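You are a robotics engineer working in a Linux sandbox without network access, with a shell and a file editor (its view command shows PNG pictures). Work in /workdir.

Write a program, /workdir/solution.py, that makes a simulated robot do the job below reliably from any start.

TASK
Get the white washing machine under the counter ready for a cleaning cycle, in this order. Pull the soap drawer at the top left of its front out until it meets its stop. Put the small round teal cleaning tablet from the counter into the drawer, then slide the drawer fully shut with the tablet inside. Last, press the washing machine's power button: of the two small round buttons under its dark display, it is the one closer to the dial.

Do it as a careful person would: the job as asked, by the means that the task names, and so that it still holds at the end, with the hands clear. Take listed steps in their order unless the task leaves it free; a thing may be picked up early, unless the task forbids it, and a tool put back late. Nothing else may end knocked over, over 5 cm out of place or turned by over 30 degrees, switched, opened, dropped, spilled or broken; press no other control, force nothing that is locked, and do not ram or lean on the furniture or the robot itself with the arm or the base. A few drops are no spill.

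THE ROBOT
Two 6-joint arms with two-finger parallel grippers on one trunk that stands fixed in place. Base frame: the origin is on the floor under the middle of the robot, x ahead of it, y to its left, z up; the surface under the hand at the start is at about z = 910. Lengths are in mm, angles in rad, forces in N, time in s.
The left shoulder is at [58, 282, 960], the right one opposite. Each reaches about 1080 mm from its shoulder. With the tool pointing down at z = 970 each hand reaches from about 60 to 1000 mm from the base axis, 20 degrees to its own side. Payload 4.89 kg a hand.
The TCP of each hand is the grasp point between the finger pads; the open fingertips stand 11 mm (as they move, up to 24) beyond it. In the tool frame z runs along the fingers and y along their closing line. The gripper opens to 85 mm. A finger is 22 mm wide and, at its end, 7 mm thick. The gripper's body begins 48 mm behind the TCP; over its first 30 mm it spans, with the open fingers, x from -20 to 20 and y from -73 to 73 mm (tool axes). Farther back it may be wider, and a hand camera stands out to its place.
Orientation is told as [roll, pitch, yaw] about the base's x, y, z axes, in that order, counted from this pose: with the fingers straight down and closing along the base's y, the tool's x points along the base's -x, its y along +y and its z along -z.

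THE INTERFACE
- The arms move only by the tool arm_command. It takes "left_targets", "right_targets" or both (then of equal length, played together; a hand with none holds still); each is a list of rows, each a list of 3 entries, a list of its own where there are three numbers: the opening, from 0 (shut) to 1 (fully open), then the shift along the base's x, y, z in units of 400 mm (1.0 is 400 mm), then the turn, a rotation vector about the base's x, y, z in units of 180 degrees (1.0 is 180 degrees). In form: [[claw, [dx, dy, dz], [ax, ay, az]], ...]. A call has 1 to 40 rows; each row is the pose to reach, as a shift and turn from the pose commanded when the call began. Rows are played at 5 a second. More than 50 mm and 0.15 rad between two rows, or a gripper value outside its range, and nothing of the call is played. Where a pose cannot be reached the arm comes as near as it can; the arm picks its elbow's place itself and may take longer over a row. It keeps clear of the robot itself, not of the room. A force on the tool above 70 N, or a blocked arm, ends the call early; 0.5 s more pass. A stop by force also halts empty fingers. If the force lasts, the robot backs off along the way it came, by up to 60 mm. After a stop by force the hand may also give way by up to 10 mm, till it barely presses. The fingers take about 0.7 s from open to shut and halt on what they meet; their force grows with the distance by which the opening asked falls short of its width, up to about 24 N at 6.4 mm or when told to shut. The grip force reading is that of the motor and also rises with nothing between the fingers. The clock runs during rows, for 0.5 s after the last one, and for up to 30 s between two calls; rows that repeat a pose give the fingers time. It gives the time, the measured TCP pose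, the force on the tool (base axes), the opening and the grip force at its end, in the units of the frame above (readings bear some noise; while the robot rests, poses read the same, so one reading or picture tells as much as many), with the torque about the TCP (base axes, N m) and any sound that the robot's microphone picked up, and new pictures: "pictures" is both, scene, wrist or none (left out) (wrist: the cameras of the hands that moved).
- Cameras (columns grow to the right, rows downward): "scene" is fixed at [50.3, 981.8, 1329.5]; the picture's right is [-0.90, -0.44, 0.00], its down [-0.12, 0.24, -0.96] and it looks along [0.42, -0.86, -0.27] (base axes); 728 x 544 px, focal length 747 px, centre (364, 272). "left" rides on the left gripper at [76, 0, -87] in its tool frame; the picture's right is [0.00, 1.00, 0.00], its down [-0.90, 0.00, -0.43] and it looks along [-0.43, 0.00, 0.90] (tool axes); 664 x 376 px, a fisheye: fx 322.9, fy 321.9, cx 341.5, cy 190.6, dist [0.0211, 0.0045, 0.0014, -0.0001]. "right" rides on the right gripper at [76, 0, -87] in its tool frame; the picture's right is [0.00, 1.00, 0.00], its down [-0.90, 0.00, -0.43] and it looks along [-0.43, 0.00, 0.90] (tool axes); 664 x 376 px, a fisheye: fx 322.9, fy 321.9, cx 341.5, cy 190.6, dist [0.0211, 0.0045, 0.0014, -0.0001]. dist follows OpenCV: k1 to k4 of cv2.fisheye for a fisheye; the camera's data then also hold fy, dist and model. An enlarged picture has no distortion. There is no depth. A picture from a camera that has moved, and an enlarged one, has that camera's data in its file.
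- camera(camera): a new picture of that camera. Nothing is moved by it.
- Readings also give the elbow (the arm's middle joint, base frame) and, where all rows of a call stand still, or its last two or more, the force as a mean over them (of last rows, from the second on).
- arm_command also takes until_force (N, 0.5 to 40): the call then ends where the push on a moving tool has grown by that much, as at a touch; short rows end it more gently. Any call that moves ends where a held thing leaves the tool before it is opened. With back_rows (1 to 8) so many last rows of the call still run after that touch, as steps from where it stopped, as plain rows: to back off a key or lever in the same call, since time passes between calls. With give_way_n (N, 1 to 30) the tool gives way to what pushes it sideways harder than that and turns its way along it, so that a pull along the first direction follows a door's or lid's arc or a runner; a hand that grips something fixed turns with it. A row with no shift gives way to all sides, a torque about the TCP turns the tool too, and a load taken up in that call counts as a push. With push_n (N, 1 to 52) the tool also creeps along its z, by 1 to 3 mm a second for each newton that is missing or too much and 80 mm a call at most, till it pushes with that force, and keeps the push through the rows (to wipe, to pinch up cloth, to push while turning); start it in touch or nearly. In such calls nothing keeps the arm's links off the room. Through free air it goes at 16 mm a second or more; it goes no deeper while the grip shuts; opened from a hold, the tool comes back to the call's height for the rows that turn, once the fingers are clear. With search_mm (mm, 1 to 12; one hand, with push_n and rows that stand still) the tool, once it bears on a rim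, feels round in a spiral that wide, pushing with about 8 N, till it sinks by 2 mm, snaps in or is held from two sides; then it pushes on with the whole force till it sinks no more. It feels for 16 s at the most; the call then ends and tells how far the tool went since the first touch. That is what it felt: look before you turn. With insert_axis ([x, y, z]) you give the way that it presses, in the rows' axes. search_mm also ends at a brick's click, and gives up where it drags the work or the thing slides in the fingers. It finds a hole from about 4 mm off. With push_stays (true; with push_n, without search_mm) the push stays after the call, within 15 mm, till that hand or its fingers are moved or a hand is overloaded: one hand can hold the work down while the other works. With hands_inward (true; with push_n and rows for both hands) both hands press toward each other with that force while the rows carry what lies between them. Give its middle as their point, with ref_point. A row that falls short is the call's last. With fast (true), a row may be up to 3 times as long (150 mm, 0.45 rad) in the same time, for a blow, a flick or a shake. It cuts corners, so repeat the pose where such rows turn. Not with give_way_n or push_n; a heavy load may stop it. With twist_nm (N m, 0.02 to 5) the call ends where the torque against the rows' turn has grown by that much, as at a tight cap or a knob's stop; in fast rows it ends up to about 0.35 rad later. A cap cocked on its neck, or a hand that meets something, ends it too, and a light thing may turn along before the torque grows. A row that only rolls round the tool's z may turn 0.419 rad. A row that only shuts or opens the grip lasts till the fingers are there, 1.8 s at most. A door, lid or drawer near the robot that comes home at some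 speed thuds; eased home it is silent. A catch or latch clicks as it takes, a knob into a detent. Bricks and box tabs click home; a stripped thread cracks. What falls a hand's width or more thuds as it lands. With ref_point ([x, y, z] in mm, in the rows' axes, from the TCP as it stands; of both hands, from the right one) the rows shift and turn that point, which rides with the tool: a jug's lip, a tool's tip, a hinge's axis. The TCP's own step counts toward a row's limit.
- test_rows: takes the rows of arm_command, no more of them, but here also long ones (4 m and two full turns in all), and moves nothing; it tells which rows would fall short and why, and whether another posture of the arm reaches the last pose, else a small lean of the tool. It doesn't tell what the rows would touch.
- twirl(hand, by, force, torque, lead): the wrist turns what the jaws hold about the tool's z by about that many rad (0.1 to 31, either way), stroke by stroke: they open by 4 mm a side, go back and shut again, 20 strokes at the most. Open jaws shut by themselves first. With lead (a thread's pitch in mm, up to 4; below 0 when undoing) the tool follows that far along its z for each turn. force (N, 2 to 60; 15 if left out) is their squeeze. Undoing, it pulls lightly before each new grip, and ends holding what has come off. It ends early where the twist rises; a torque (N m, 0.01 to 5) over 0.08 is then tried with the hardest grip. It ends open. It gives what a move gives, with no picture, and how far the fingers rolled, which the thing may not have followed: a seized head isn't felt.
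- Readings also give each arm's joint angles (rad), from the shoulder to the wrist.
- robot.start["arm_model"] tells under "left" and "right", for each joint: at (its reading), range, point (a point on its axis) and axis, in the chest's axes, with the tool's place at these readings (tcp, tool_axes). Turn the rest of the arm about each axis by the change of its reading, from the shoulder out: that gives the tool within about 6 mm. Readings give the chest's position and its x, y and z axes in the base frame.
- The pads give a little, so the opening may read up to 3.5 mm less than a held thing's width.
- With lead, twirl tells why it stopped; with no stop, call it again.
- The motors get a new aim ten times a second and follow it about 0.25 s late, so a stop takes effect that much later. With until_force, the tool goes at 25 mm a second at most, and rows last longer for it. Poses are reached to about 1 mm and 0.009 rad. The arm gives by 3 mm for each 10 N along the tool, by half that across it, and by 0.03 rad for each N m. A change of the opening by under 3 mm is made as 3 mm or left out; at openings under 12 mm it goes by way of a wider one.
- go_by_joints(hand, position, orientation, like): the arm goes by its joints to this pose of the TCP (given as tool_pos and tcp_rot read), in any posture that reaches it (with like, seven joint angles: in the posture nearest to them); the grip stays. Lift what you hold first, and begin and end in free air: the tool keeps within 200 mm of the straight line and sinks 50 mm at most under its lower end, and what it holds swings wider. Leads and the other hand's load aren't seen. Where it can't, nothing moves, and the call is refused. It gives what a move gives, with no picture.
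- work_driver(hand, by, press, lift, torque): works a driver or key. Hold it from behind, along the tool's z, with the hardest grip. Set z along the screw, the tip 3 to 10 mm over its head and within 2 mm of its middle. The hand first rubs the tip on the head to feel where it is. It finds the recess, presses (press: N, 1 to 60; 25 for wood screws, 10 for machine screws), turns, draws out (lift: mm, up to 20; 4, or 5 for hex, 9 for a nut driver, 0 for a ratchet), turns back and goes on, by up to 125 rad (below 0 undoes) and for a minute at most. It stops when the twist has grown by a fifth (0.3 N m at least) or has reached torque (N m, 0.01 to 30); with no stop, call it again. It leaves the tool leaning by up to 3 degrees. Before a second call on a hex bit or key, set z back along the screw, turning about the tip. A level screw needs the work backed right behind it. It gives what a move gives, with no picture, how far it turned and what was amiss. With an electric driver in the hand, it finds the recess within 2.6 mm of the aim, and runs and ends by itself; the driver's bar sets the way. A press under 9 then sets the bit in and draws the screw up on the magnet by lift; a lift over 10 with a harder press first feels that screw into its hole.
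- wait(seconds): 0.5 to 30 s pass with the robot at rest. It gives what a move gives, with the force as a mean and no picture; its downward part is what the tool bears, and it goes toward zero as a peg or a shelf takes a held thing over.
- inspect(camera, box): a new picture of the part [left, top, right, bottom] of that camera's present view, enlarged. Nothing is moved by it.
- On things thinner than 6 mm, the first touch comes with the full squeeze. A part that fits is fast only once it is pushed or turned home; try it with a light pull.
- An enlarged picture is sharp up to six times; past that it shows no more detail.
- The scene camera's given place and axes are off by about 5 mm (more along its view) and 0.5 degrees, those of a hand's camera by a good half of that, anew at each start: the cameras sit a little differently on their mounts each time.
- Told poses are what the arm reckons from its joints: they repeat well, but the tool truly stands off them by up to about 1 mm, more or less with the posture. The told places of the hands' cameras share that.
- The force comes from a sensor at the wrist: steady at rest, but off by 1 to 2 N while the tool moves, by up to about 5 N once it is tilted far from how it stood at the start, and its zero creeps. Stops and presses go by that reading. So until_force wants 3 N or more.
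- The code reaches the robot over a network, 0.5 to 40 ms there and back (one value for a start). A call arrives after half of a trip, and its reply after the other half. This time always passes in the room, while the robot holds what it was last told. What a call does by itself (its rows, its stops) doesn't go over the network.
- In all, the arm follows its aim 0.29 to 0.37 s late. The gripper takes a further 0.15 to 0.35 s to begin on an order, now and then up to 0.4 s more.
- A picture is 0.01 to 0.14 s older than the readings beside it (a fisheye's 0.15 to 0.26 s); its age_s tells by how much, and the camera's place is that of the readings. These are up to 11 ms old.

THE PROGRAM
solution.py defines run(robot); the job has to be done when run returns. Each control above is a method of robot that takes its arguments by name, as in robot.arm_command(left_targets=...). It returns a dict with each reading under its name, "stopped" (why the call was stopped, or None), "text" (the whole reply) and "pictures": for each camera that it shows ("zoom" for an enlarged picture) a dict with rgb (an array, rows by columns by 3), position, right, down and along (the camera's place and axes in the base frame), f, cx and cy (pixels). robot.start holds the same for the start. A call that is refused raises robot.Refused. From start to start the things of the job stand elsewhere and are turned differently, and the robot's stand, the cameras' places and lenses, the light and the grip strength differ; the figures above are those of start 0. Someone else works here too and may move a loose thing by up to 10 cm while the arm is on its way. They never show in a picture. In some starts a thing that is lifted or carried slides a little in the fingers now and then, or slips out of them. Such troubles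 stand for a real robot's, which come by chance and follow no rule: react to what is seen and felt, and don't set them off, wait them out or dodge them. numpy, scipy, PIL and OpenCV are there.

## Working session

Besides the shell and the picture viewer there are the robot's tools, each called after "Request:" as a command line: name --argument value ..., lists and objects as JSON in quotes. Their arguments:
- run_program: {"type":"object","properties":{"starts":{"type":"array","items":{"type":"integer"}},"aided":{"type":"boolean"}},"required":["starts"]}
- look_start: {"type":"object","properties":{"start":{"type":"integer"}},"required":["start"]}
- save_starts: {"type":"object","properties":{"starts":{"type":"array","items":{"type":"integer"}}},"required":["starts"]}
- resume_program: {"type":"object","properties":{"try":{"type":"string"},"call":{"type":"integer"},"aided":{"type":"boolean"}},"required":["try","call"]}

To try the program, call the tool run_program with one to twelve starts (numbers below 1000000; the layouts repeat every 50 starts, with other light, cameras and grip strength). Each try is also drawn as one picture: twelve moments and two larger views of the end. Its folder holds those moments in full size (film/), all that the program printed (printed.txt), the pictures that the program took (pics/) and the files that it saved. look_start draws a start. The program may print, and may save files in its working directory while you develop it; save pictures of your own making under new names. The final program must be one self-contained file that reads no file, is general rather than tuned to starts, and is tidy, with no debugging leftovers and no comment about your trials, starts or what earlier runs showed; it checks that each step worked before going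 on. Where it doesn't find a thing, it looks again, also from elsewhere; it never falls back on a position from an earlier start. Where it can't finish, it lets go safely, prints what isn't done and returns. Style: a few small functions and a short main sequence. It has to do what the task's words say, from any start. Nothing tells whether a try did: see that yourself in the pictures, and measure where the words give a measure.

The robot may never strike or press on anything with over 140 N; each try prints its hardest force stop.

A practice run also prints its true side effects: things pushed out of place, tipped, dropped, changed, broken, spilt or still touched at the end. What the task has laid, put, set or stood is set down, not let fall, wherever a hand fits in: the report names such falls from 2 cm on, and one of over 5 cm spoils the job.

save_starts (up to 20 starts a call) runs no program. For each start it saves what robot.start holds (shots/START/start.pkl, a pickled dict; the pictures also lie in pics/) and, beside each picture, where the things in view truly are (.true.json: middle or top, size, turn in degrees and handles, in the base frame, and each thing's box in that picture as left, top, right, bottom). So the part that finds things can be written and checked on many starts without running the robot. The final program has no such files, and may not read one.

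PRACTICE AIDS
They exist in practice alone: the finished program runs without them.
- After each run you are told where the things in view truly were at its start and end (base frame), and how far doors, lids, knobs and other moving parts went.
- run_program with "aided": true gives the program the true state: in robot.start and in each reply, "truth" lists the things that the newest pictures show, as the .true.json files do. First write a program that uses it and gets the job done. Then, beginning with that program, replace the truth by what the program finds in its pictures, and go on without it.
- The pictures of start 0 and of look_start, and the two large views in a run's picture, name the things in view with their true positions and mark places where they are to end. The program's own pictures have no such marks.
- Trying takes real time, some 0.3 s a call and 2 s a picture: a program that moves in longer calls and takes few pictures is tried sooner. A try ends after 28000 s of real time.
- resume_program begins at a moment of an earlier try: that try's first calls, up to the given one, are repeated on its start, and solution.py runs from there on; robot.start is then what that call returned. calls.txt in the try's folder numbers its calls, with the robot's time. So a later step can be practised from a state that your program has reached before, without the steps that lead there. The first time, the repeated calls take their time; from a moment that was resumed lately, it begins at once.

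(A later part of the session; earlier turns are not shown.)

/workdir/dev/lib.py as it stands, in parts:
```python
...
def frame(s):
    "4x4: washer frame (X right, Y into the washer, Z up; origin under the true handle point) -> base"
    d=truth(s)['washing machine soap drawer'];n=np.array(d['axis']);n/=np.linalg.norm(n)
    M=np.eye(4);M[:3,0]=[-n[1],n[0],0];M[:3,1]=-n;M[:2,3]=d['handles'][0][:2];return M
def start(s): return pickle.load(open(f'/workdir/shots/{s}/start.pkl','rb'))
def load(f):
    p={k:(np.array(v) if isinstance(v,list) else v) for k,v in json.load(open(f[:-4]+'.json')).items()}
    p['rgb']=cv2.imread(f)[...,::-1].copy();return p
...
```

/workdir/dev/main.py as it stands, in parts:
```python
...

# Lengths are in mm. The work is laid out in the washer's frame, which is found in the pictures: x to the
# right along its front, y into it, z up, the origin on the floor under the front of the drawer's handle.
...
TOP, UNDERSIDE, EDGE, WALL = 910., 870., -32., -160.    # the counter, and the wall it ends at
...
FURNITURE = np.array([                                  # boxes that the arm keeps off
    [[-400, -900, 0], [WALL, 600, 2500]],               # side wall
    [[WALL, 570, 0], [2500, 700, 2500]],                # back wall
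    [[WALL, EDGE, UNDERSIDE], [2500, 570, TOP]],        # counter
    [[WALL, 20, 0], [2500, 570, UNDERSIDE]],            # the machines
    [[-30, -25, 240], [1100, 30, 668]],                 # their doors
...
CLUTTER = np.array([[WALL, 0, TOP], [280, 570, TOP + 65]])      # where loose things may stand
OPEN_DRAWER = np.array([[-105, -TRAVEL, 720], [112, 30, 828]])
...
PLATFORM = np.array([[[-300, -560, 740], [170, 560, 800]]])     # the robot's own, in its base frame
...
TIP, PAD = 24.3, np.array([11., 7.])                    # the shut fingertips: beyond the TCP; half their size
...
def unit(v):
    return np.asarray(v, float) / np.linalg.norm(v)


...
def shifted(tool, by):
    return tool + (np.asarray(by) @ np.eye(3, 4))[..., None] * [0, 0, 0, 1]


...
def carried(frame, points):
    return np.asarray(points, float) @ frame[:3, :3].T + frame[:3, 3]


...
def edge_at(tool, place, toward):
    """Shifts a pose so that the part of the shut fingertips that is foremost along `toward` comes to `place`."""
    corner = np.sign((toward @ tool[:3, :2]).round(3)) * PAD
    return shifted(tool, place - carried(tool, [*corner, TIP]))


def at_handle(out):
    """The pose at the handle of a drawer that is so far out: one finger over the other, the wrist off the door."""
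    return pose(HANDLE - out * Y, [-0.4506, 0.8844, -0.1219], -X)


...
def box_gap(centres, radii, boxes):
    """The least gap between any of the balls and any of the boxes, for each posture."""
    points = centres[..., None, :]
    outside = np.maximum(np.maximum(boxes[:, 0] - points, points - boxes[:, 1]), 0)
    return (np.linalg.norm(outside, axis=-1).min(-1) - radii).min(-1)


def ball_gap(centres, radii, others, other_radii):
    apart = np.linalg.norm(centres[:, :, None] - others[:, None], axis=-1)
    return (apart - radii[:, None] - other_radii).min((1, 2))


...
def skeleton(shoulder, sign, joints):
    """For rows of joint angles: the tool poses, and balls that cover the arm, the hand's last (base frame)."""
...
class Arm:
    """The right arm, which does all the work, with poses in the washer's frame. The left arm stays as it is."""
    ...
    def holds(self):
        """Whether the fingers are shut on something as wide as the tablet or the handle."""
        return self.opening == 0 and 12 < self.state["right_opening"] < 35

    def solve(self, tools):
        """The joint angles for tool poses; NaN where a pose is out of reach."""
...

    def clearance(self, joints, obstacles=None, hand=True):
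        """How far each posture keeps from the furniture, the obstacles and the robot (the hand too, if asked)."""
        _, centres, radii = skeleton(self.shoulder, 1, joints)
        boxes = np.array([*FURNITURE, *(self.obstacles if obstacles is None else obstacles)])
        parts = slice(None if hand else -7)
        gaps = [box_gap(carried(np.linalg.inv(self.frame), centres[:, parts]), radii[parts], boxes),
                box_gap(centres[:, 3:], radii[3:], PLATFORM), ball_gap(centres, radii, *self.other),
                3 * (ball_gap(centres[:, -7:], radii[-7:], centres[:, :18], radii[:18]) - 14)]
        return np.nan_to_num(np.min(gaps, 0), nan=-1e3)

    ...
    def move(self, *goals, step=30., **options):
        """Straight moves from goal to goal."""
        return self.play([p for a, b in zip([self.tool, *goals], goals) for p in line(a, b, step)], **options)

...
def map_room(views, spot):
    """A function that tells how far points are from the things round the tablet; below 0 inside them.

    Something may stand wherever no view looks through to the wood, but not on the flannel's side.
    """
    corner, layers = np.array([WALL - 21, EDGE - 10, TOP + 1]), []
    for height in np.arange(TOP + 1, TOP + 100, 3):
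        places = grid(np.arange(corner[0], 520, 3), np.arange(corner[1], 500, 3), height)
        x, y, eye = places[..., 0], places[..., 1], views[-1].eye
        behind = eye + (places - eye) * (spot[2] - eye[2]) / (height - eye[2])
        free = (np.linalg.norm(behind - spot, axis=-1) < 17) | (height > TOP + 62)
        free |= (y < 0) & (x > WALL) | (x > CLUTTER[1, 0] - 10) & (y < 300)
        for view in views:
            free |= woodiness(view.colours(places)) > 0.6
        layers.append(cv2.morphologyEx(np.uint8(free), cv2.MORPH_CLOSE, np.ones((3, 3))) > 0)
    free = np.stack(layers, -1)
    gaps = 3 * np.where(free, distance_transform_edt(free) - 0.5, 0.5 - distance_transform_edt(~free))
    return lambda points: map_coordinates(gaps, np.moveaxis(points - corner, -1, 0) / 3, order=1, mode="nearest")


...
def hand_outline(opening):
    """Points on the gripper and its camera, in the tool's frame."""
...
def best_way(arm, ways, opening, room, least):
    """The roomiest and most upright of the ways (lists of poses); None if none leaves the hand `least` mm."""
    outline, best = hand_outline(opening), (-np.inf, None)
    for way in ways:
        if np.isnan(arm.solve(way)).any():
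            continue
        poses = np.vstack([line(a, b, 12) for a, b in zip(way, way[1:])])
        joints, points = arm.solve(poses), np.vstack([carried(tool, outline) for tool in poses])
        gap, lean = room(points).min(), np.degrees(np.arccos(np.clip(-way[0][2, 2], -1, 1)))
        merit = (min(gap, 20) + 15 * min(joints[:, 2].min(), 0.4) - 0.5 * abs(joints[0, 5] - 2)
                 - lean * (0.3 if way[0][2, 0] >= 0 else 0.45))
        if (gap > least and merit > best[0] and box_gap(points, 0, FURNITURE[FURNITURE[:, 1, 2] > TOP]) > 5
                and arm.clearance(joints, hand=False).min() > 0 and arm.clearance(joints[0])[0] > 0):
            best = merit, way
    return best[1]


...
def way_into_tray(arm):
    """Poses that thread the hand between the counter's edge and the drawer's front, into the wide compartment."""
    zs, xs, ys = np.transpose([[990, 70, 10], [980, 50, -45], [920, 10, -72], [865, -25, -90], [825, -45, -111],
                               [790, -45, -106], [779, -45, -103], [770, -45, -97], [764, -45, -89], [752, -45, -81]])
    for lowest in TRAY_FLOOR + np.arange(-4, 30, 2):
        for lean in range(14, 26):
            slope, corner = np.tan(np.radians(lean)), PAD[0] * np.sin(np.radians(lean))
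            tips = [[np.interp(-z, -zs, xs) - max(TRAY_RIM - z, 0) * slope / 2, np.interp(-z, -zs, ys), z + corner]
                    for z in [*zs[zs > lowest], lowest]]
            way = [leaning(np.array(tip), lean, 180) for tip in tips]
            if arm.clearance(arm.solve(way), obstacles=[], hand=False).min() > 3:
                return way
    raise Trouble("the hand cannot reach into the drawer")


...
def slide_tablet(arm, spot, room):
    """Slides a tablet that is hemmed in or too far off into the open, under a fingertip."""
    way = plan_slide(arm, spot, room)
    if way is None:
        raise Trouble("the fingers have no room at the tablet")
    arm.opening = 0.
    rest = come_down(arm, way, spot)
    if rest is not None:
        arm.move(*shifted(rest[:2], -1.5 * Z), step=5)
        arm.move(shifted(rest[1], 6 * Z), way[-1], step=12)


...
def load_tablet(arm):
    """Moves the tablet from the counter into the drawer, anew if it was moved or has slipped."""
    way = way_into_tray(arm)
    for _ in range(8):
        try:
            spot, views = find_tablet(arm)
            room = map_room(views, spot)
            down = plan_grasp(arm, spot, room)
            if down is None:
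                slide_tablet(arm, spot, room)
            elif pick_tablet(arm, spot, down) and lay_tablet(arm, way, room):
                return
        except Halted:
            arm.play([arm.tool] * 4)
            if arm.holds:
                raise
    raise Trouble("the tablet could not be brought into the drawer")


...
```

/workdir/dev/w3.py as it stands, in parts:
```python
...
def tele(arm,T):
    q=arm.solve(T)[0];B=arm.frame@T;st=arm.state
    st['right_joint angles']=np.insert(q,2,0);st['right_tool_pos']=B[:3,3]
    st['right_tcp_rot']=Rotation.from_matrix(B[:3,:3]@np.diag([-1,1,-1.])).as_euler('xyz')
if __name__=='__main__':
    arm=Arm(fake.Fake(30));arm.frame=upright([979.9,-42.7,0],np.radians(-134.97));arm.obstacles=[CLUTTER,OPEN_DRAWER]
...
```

Request:
run_program --starts '[47]'

```text
start 47: the program ran to its end; ended at 187 s after 74 calls; force stops 0; side effects: none; picture: runs/019_start47/film.png
truly, at the start (base frame, mm): washing machine soap drawer middle [907.0, -121.0, 770.0], slid to 0.0 (shut 0.0, open 200.0); cleaning tablet middle [840.0, -177.0, 913.0], turned 103.0 degrees; washing machine power button middle [611.0, -299.0, 760.0], slid to -0.0 (shut 0.0, open 2.0); flannel middle [623.0, -440.0, 913.0], its own corners [[598.0, -251.0, 913.0], [438.0, -457.0, 913.0], [644.0, -620.0, 913.0], [804.0, -415.0, 913.0]], 100% lying open; duster middle [545.0, 33.0, 1317.0], its own corners [[462.0, 93.0, 1228.0], [592.0, -39.0, 1233.0], [629.0, -15.0, 1221.0], [489.0, 103.0, 1228.0]], 18% lying open; baby bib middle [339.0, 239.0, 1356.0], its own corners [[279.0, 278.0, 1318.0], [376.0, 185.0, 1310.0], [410.0, 195.0, 1343.0], [299.0, 304.0, 1333.0]], 25% lying open; washing machine start button middle [537.0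, -374.0, 760.0], slid to -0.0 (shut 0.0, open 2.0)
truly, at the end (base frame, mm): washing machine soap drawer middle [907.0, -121.0, 770.0], slid to 0.0 (shut 0.0, open 200.0); cleaning tablet middle [843.0, -181.0, 913.0], turned 108.0 degrees; washing machine power button middle [611.0, -299.0, 760.0], slid to -0.0 (shut 0.0, open 2.0); flannel middle [623.0, -440.0, 913.0], its own corners [[598.0, -251.0, 913.0], [438.0, -457.0, 913.0], [644.0, -620.0, 913.0], [804.0, -415.0, 913.0]], 100% lying open; laundry pod middle [961.0, -232.0, 924.0], turned -135.0 degrees; dosing cup middle [977.0, -396.0, 940.0], turned -135.0 degrees; laundry pod middle [1000.0, -271.0, 924.0], turned -135.0 degrees; capsule tub middle [1005.0, -227.0, 935.0], turned -135.0 degrees; washing machine program dial middle [715.0, -184.0, 776.0], turned to 0.0 degrees (shut 0.0, open 315.0); laundry pod middle [1010.0, -183.0, 924.0], turned -135.0 degrees; laundry pod middle [1049.0, -222.0, 924.0], turned -135.0 degrees; radio volume knob middle [876.0, -624.0, 966.0], turned to 0.0 degrees (shut 0.0, open 270.0); washing machine start button middle [537.0, -374.0, 760.0], slid to -0.0 (shut 0.0, open 2.0); baby bib middle [339.0, 239.0, 1356.0], its own corners [[279.0, 278.0, 1318.0], [376.0, 185.0, 1310.0], [410.0, 195.0, 1343.0], [299.0, 304.0, 1333.0]], 25% lying open; radio tuning knob middle [843.0, -657.0, 966.0], turned to 0.0 degrees (shut 0.0, open 270.0); radio middle [949.0, -623.0, 1006.0], turned -135.0 degrees
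truly, parts that move: washing machine soap drawer slides from 0 (shut) to 200 (open) mm: 0 at the start, 0 to 0 on the way, 0 at the end; washing machine power button slides from 0 (shut) to 2 (open) mm: -0 at the start, -0 to -0 on the way, -0 at the end; washing machine start button slides from 0 (shut) to 2 (open) mm: -0 at the start, -0 to -0 on the way, -0 at the end; washing machine program dial turns from 0 (shut) to 315 (open) degrees: 0 at the start, 0 to 0 on the way, 0 at the end; radio volume knob turns from 0 (shut) to 270 (open) degrees: 0 at the start, 0 to 0 on the way, 0 at the end; radio tuning knob turns from 0 (shut) to 270 (open) degrees: 0 at the start, 0 to 0 on the way, 0 at the end
   moved [-0.2  0.8]
(42, 270, 1.5, 5, 0) 90.0 -2.2 [0.2 0.  2.5] [-3.5 -0.5  4.8]   moved [80.1 -0.5]
(42, 270, 4, 5, 0) -90 -2.4 [3.6 1.5 6. ] [ 8.3 -0.2 11.9]   moved [-90.3   2. ]
(42, 270, 4, 12, 0) 90.0 -2.2 [-2.   0.7  5.1] [ 2.6 -1.3  7. ]   moved [68.4 -1.5]
(42, 270, 4, 5, 4) -90 -2.3 [0.5 1.9 6.2] [ 7.4  0.2 10.6]   moved [-93.9   5.1]
(42, 0, 2, 5, 0) 90.0 -0.5 [2.3 1.  2.8] [-0.1  0.1 -1.2]   moved [31.  -1.4]
(12, 270, 3, 5, 0) 90.0 -1.5 [ 0.5 -2.6  4. ] [-6.6  0.2  9.3]   moved [83.   1.5]
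(33, 270, 6, 5, 0) -90 -2.1 [ 0.4 -0.7  9.9] [ 7.9 -1.  16. ]   moved [-76.9   1. ]
```

```bash
cd /workdir/dev; python3 - <<'E'
s=open('main.py').read()
def rep(a,b,n=1):
    global s
    assert s.count(a)==n,(a,s.count(a))
    s=s.replace(a,b)
rep('arm.move(*shifted(rest[:2], -1.5 * Z), step=5)','arm.move(*shifted(rest[:2], -3 * Z), step=4)')
rep('for _ in range(8):','for _ in range(10):')
rep('np.arange(TOP + 1, TOP + 100, 3)','np.arange(TOP + 1, TOP + 62, 3)')
rep(''' < 17) | (height > TOP + 62)
''',''' < 17)
'''.replace(') < 17)','')[:0]+' < 17)\n')
rep('free = (np.linalg.norm(behind - spot, axis=-1) < 17)\n        free |= (y < 0) & (x > WALL) | (x > CLUTTER[1, 0] - 10) & (y < 300)','free = np.linalg.norm(behind - spot, axis=-1) < 17\n        free |= (y < 0) & (x > WALL) | (x > CLUTTER[1, 0] - 10) & (y < 300)')
rep('free = np.stack(layers, -1)','free = np.pad(np.stack(layers, -1), [(0, 0), (0, 0), (0, 30)], constant_values=True)')
rep('''    def clearance(self, joints, obstacles=None, hand=True):
        """How far each posture keeps from the furniture, the obstacles and the robot (the hand too, if asked)."""
        _, centres, radii = skeleton(self.shoulder, 1, joints)
        boxes = np.array([*FURNITURE, *(self.obstacles if obstacles is None else obstacles)])
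        parts = slice(None if hand else -7)
        gaps = [box_gap(carried(np.linalg.inv(self.frame), centres[:, parts]), radii[parts], boxes),
                box_gap(centres[:, 3:], radii[3:], PLATFORM), ball_gap(centres, radii, *self.other),
''','''    def clearance(self, joints, close=False, room=None):
        """How far each posture keeps from the robot, the furniture and the obstacles.

        For close work the hand is left out, and in place of the obstacles there is at most a map of the room.
        """
        _, centres, radii = skeleton(self.shoulder, 1, joints)
        parts, boxes = (slice(-7), FURNITURE) if close else (slice(None), np.array([*FURNITURE, *self.obstacles]))
        balls = carried(np.linalg.inv(self.frame), centres[:, parts])
        gaps = [box_gap(balls, radii[parts], boxes), (room(balls) - radii[parts]).min(1) if room else np.inf,
                box_gap(centres[:, 3:], radii[3:], PLATFORM), ball_gap(centres, radii, *self.other),
''')
rep('return np.nan_to_num(np.min(gaps, 0), nan=-1e3)','return np.nan_to_num(np.min(np.broadcast_arrays(*gaps), 0), nan=-1e3)')
rep('arm.clearance(joints, hand=False).min() > 0 and','arm.clearance(joints, True, room).min() > 3 and')
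rep('arm.clearance(arm.solve(way), obstacles=[], hand=False)','arm.clearance(arm.solve(way), close=True)')
open('main.py','w').write(s)
E
cat > sim.py <<'E'
"kinematic stand-in for load_tablet"
import sys,time,traceback,collections,multiprocessing as mp
from main import *;import main,lib,fake,w3
P0=lib.load('../runs/016_start243/pics/020_right.png');MASK=(P0['rgb'].max(-1)<70)&(np.arange(376)[:,None]>225)
MASK=cv2.morphologyEx(np.uint8(MASK),cv2.MORPH_CLOSE,np.ones((25,25)))>0
u,v=np.meshgrid(np.arange(664)+.5,np.arange(376)+.5);a,b=(u-P0['cx'])/P0['f'],(v-P0['cy'])/P0['fy'];r=np.hypot(a,b);t=r.copy()
for _ in range(8): t=r/np.polyval([*P0['dist'][::-1],1],t*t)
RAYS=np.float32(np.stack([a/r*np.sin(t),b/r*np.sin(t),np.cos(t)],-1))
CAM=np.array([[0,1,0],[-.903,0,-.43],[-.43,0,.903]]).T
def gap(S,P):
    z=P[...,2]-TOP;rr=np.hypot(*(P[...,:2]-S.cup).T).T-np.interp(z,[0,60],[25,32]);g=np.where(z>60,np.hypot(np.maximum(rr,0),z-60),rr)
    o=np.abs(P[...,:2]-S.tub)-[82,62]+(np.clip(50-z,0,50)/10)[...,None];o=np.concatenate([o,z[...,None]-50],-1)
    return np.minimum(g,np.linalg.norm(np.maximum(o,0),axis=-1)+np.minimum(o.max(-1),0))
class Sim:
    class Refused(Exception): pass
    def __init__(S,n):
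        R=S.R=np.random.default_rng(n);S.s=s=int(R.choice([0,0,0,0,2,3,4,11,14,17,20,38,21,24,30,40]));S.start=lib.start(s);S.F=lib.frame(s)
        if R.random()<.55: S.tub=np.array([10,228.]);S.cup=np.array([150,R.uniform(130,370)])
        else: S.tub=np.array([R.uniform(-55,65),128]);S.cup=S.tub+[140,100]
        S.tab=None;S.held=False;S.done=False;S.ev=[];S.min=99;S.rows=0;S.moved=R.random()<.4;S.op=85
        S.arm=arm=Arm(S);arm.frame=S.F;arm.obstacles=[CLUTTER,OPEN_DRAWER];S.sh=carried(np.linalg.inv(S.F),arm.shoulder)
        S.place(lambda:R.uniform([-110,-12],[360,340]),1045,25);S.t0=S.tab.copy();w3.tele(arm,shifted(at_handle(245),20*X))
    def place(S,f,reach,g):
        while True:
            p=np.array([*f(),913.5])
            if gap(S,p)>g and np.linalg.norm(p-S.sh)<reach and p[0]>-135 and -15<p[1]<410 and np.hypot(p[0]+50,p[1]-445)>70: S.tab=p;return
    def camera(S,camera):
        T=S.arm.tool;eye=carried(T,[76,0,-87]);A=T[:3,:3]@CAM;d=RAYS@np.float32(A.T);dz=np.minimum(d[...,2],-1e-3)
        at=lambda z:np.float32(eye[:2])+d[...,:2]*((z-eye[2])/dz)[...,None]
        im=np.full((376,664,3),150,np.uint8);p=at(910);x,y=p[...,0],p[...,1]
        if S.done: im[np.linalg.norm(at(743)-S.tab[:2],axis=-1)<11]=(20,110,102)
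        im[(x>WALL)&(y>EDGE)&(y<570)]=(170,127,80);im[(x>295)&(x<560)&(y>-10)&(y<255)]=(30,80,140)
        if not(S.done or S.held):
            for z in (910,913.5,917): im[np.linalg.norm(at(z)-S.tab[:2],axis=-1)<11]=(20,110,102)
        for z in [*range(910,971,6),*range(985,1135,20)]:
            p=at(z)
            if z<=970: im[np.linalg.norm(p-S.cup,axis=-1)<25+(z-910)*7/60]=(30,60,150)
            if z<=964: im[(np.abs(p-S.tub)<np.array([77,57])+(z-910)/10).all(-1)]=(70,130,100)
            im[np.linalg.norm(p-[-50,445],axis=-1)<42]=(200,90,110)
            if z<1102: im[(np.abs(p-[330,490])<[130,43]).all(-1)]=(50,50,50)
        if S.op>80: im[MASK]=20
        B=S.F[:3,:3]@A
        return {'pictures':{'right':dict(P0,rgb=im,position=carried(S.F,eye),right=B[:,0],down=B[:,1],along=B[:,2])}}
    def arm_command(S,right_targets,until_force=None):
        arm=S.arm;T0=last=arm.tool;A=S.F[:3,:3];stop=None;assert 0<len(right_targets)<=40
        if until_force==4 and S.moved: S.moved=False;o=S.tab[:2];S.place(lambda:o+S.R.uniform(40,100)*unit(S.R.normal(size=2)),1100,22);S.ev.append('moved')
        for o,d,r in right_targets:
            T=shifted(T0,np.array(d)*400@A);T[:3,:3]=Rotation.from_rotvec(np.array(r)*np.pi@A).as_matrix()@T0[:3,:3];S.op=o*85;S.rows+=1
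            assert np.linalg.norm((T-last)[:3,3])<=50 and Rotation.from_matrix(T[:3,:3]@last[:3,:3].T).magnitude()<=.15
            J=arm.solve(T)
            if np.isnan(J).any(): S.ev.append('IK');continue
            if np.abs(J[0]-arm.joints).max()>.6: S.ev.append('jump')
            low=edge_at(T,[0,0,0],-Z);low=T[:3,3]-low[:3,3];on=S.op==0 and not S.held and np.linalg.norm((low-S.tab)[:2])<11
            if on and low[2]<917 and not until_force: S.tab=S.tab+(T-last)[:3,3]*[1,1,0]*S.R.uniform(.75,1)
            w3.tele(arm,T);last=T
            _,c,rr=skeleton(arm.shoulder,1,J);c=carried(np.linalg.inv(S.F),c[0])
            S.min=min(S.min,gap(S,carried(T,hand_outline(20 if S.held else S.op))).min(),(gap(S,c[:-7])-rr[:-7]).min())
            if arm.clearance(J,True)[0]<0: S.ev.append('hit')
            if until_force and (T-T0)[2,3]<0 and low[2]<(915 if on else 908.5 if low[1]>EDGE else 740): stop='touch';break
        if S.op==0 and np.linalg.norm(carried(last,[0,0,TIP])-S.tab)<14 and np.linalg.norm((last-T0)[:3,3])<.01: S.held=True
        if S.op>0 and S.held: S.held=False;S.done=True;S.tab=carried(last,[0,0,TIP])
        return {'stopped':stop,'right_opening':20 if S.held else S.op}
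def one(n):
    S=Sim(n);t=time.process_time();_s=main.slide_tablet
    main.slide_tablet=lambda *a:(S.ev.append('slide'),_s(*a))
    try: load_tablet(S.arm);r='ok'
    except Trouble as e: r=str(e)
    except Exception: r=traceback.format_exc()[-400:]
    main.slide_tablet=_s
    return n,r,S.s,S.t0[:2].round().tolist(),S.tab[:2].round().tolist(),S.tub.round().tolist(),S.cup.round().tolist(),dict(collections.Counter(S.ev)),round(float(S.min),1),S.rows,round(time.process_time()-t)
if __name__=='__main__':
    ns=range(int(sys.argv[1]),int(sys.argv[2])) if sys.argv[1]!='l' else [int(a) for a in sys.argv[2:]]
    with mp.Pool() as p: out=p.map(one,ns,1)
    for o in out:
        if o[1]!='ok' or o[8]<1 or set(o[7])-{'slide','moved'} or o[7].get('slide',0)>2 or sys.argv[1]=='l': print(*o)
    print(len(out),'ok',sum(o[1]=='ok' for o in out),'slid',sum('slide' in o[7] for o in out),'cpu',np.mean([o[-1] for o in out]),max(o[-1] for o in out))
E
nproc; export OMP_NUM_THREADS=1 OPENBLAS_NUM_THREADS=1; time python3 sim.py 0 40
```

```text
2
7 ok 40 [31.0, 295.0] [-55.0, -81.0] [38.0, 128.0] [178.0, 228.0] {'moved': 1, 'hit': 1} 31.9 219 9
11 the fingers have no room at the tablet 0 [-40.0, 315.0] [-40.0, 315.0] [10.0, 228.0] [150.0, 274.0] {'slide': 1} 91.7 83 13
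19 the fingers have no room at the tablet 17 [36.0, 241.0] [36.0, 241.0] [-22.0, 128.0] [118.0, 228.0] {'slide': 1} 39.5 29 9
39 ok 40 [162.0, 267.0] [-55.0, -81.0] [10.0, 228.0] [150.0, 163.0] {'moved': 1, 'hit': 1} 27.1 221 9
40 ok 38 slid 2 cpu 8.725 13
real	3m0.244s
user	5m40.964s
sys	0m6.356s
```

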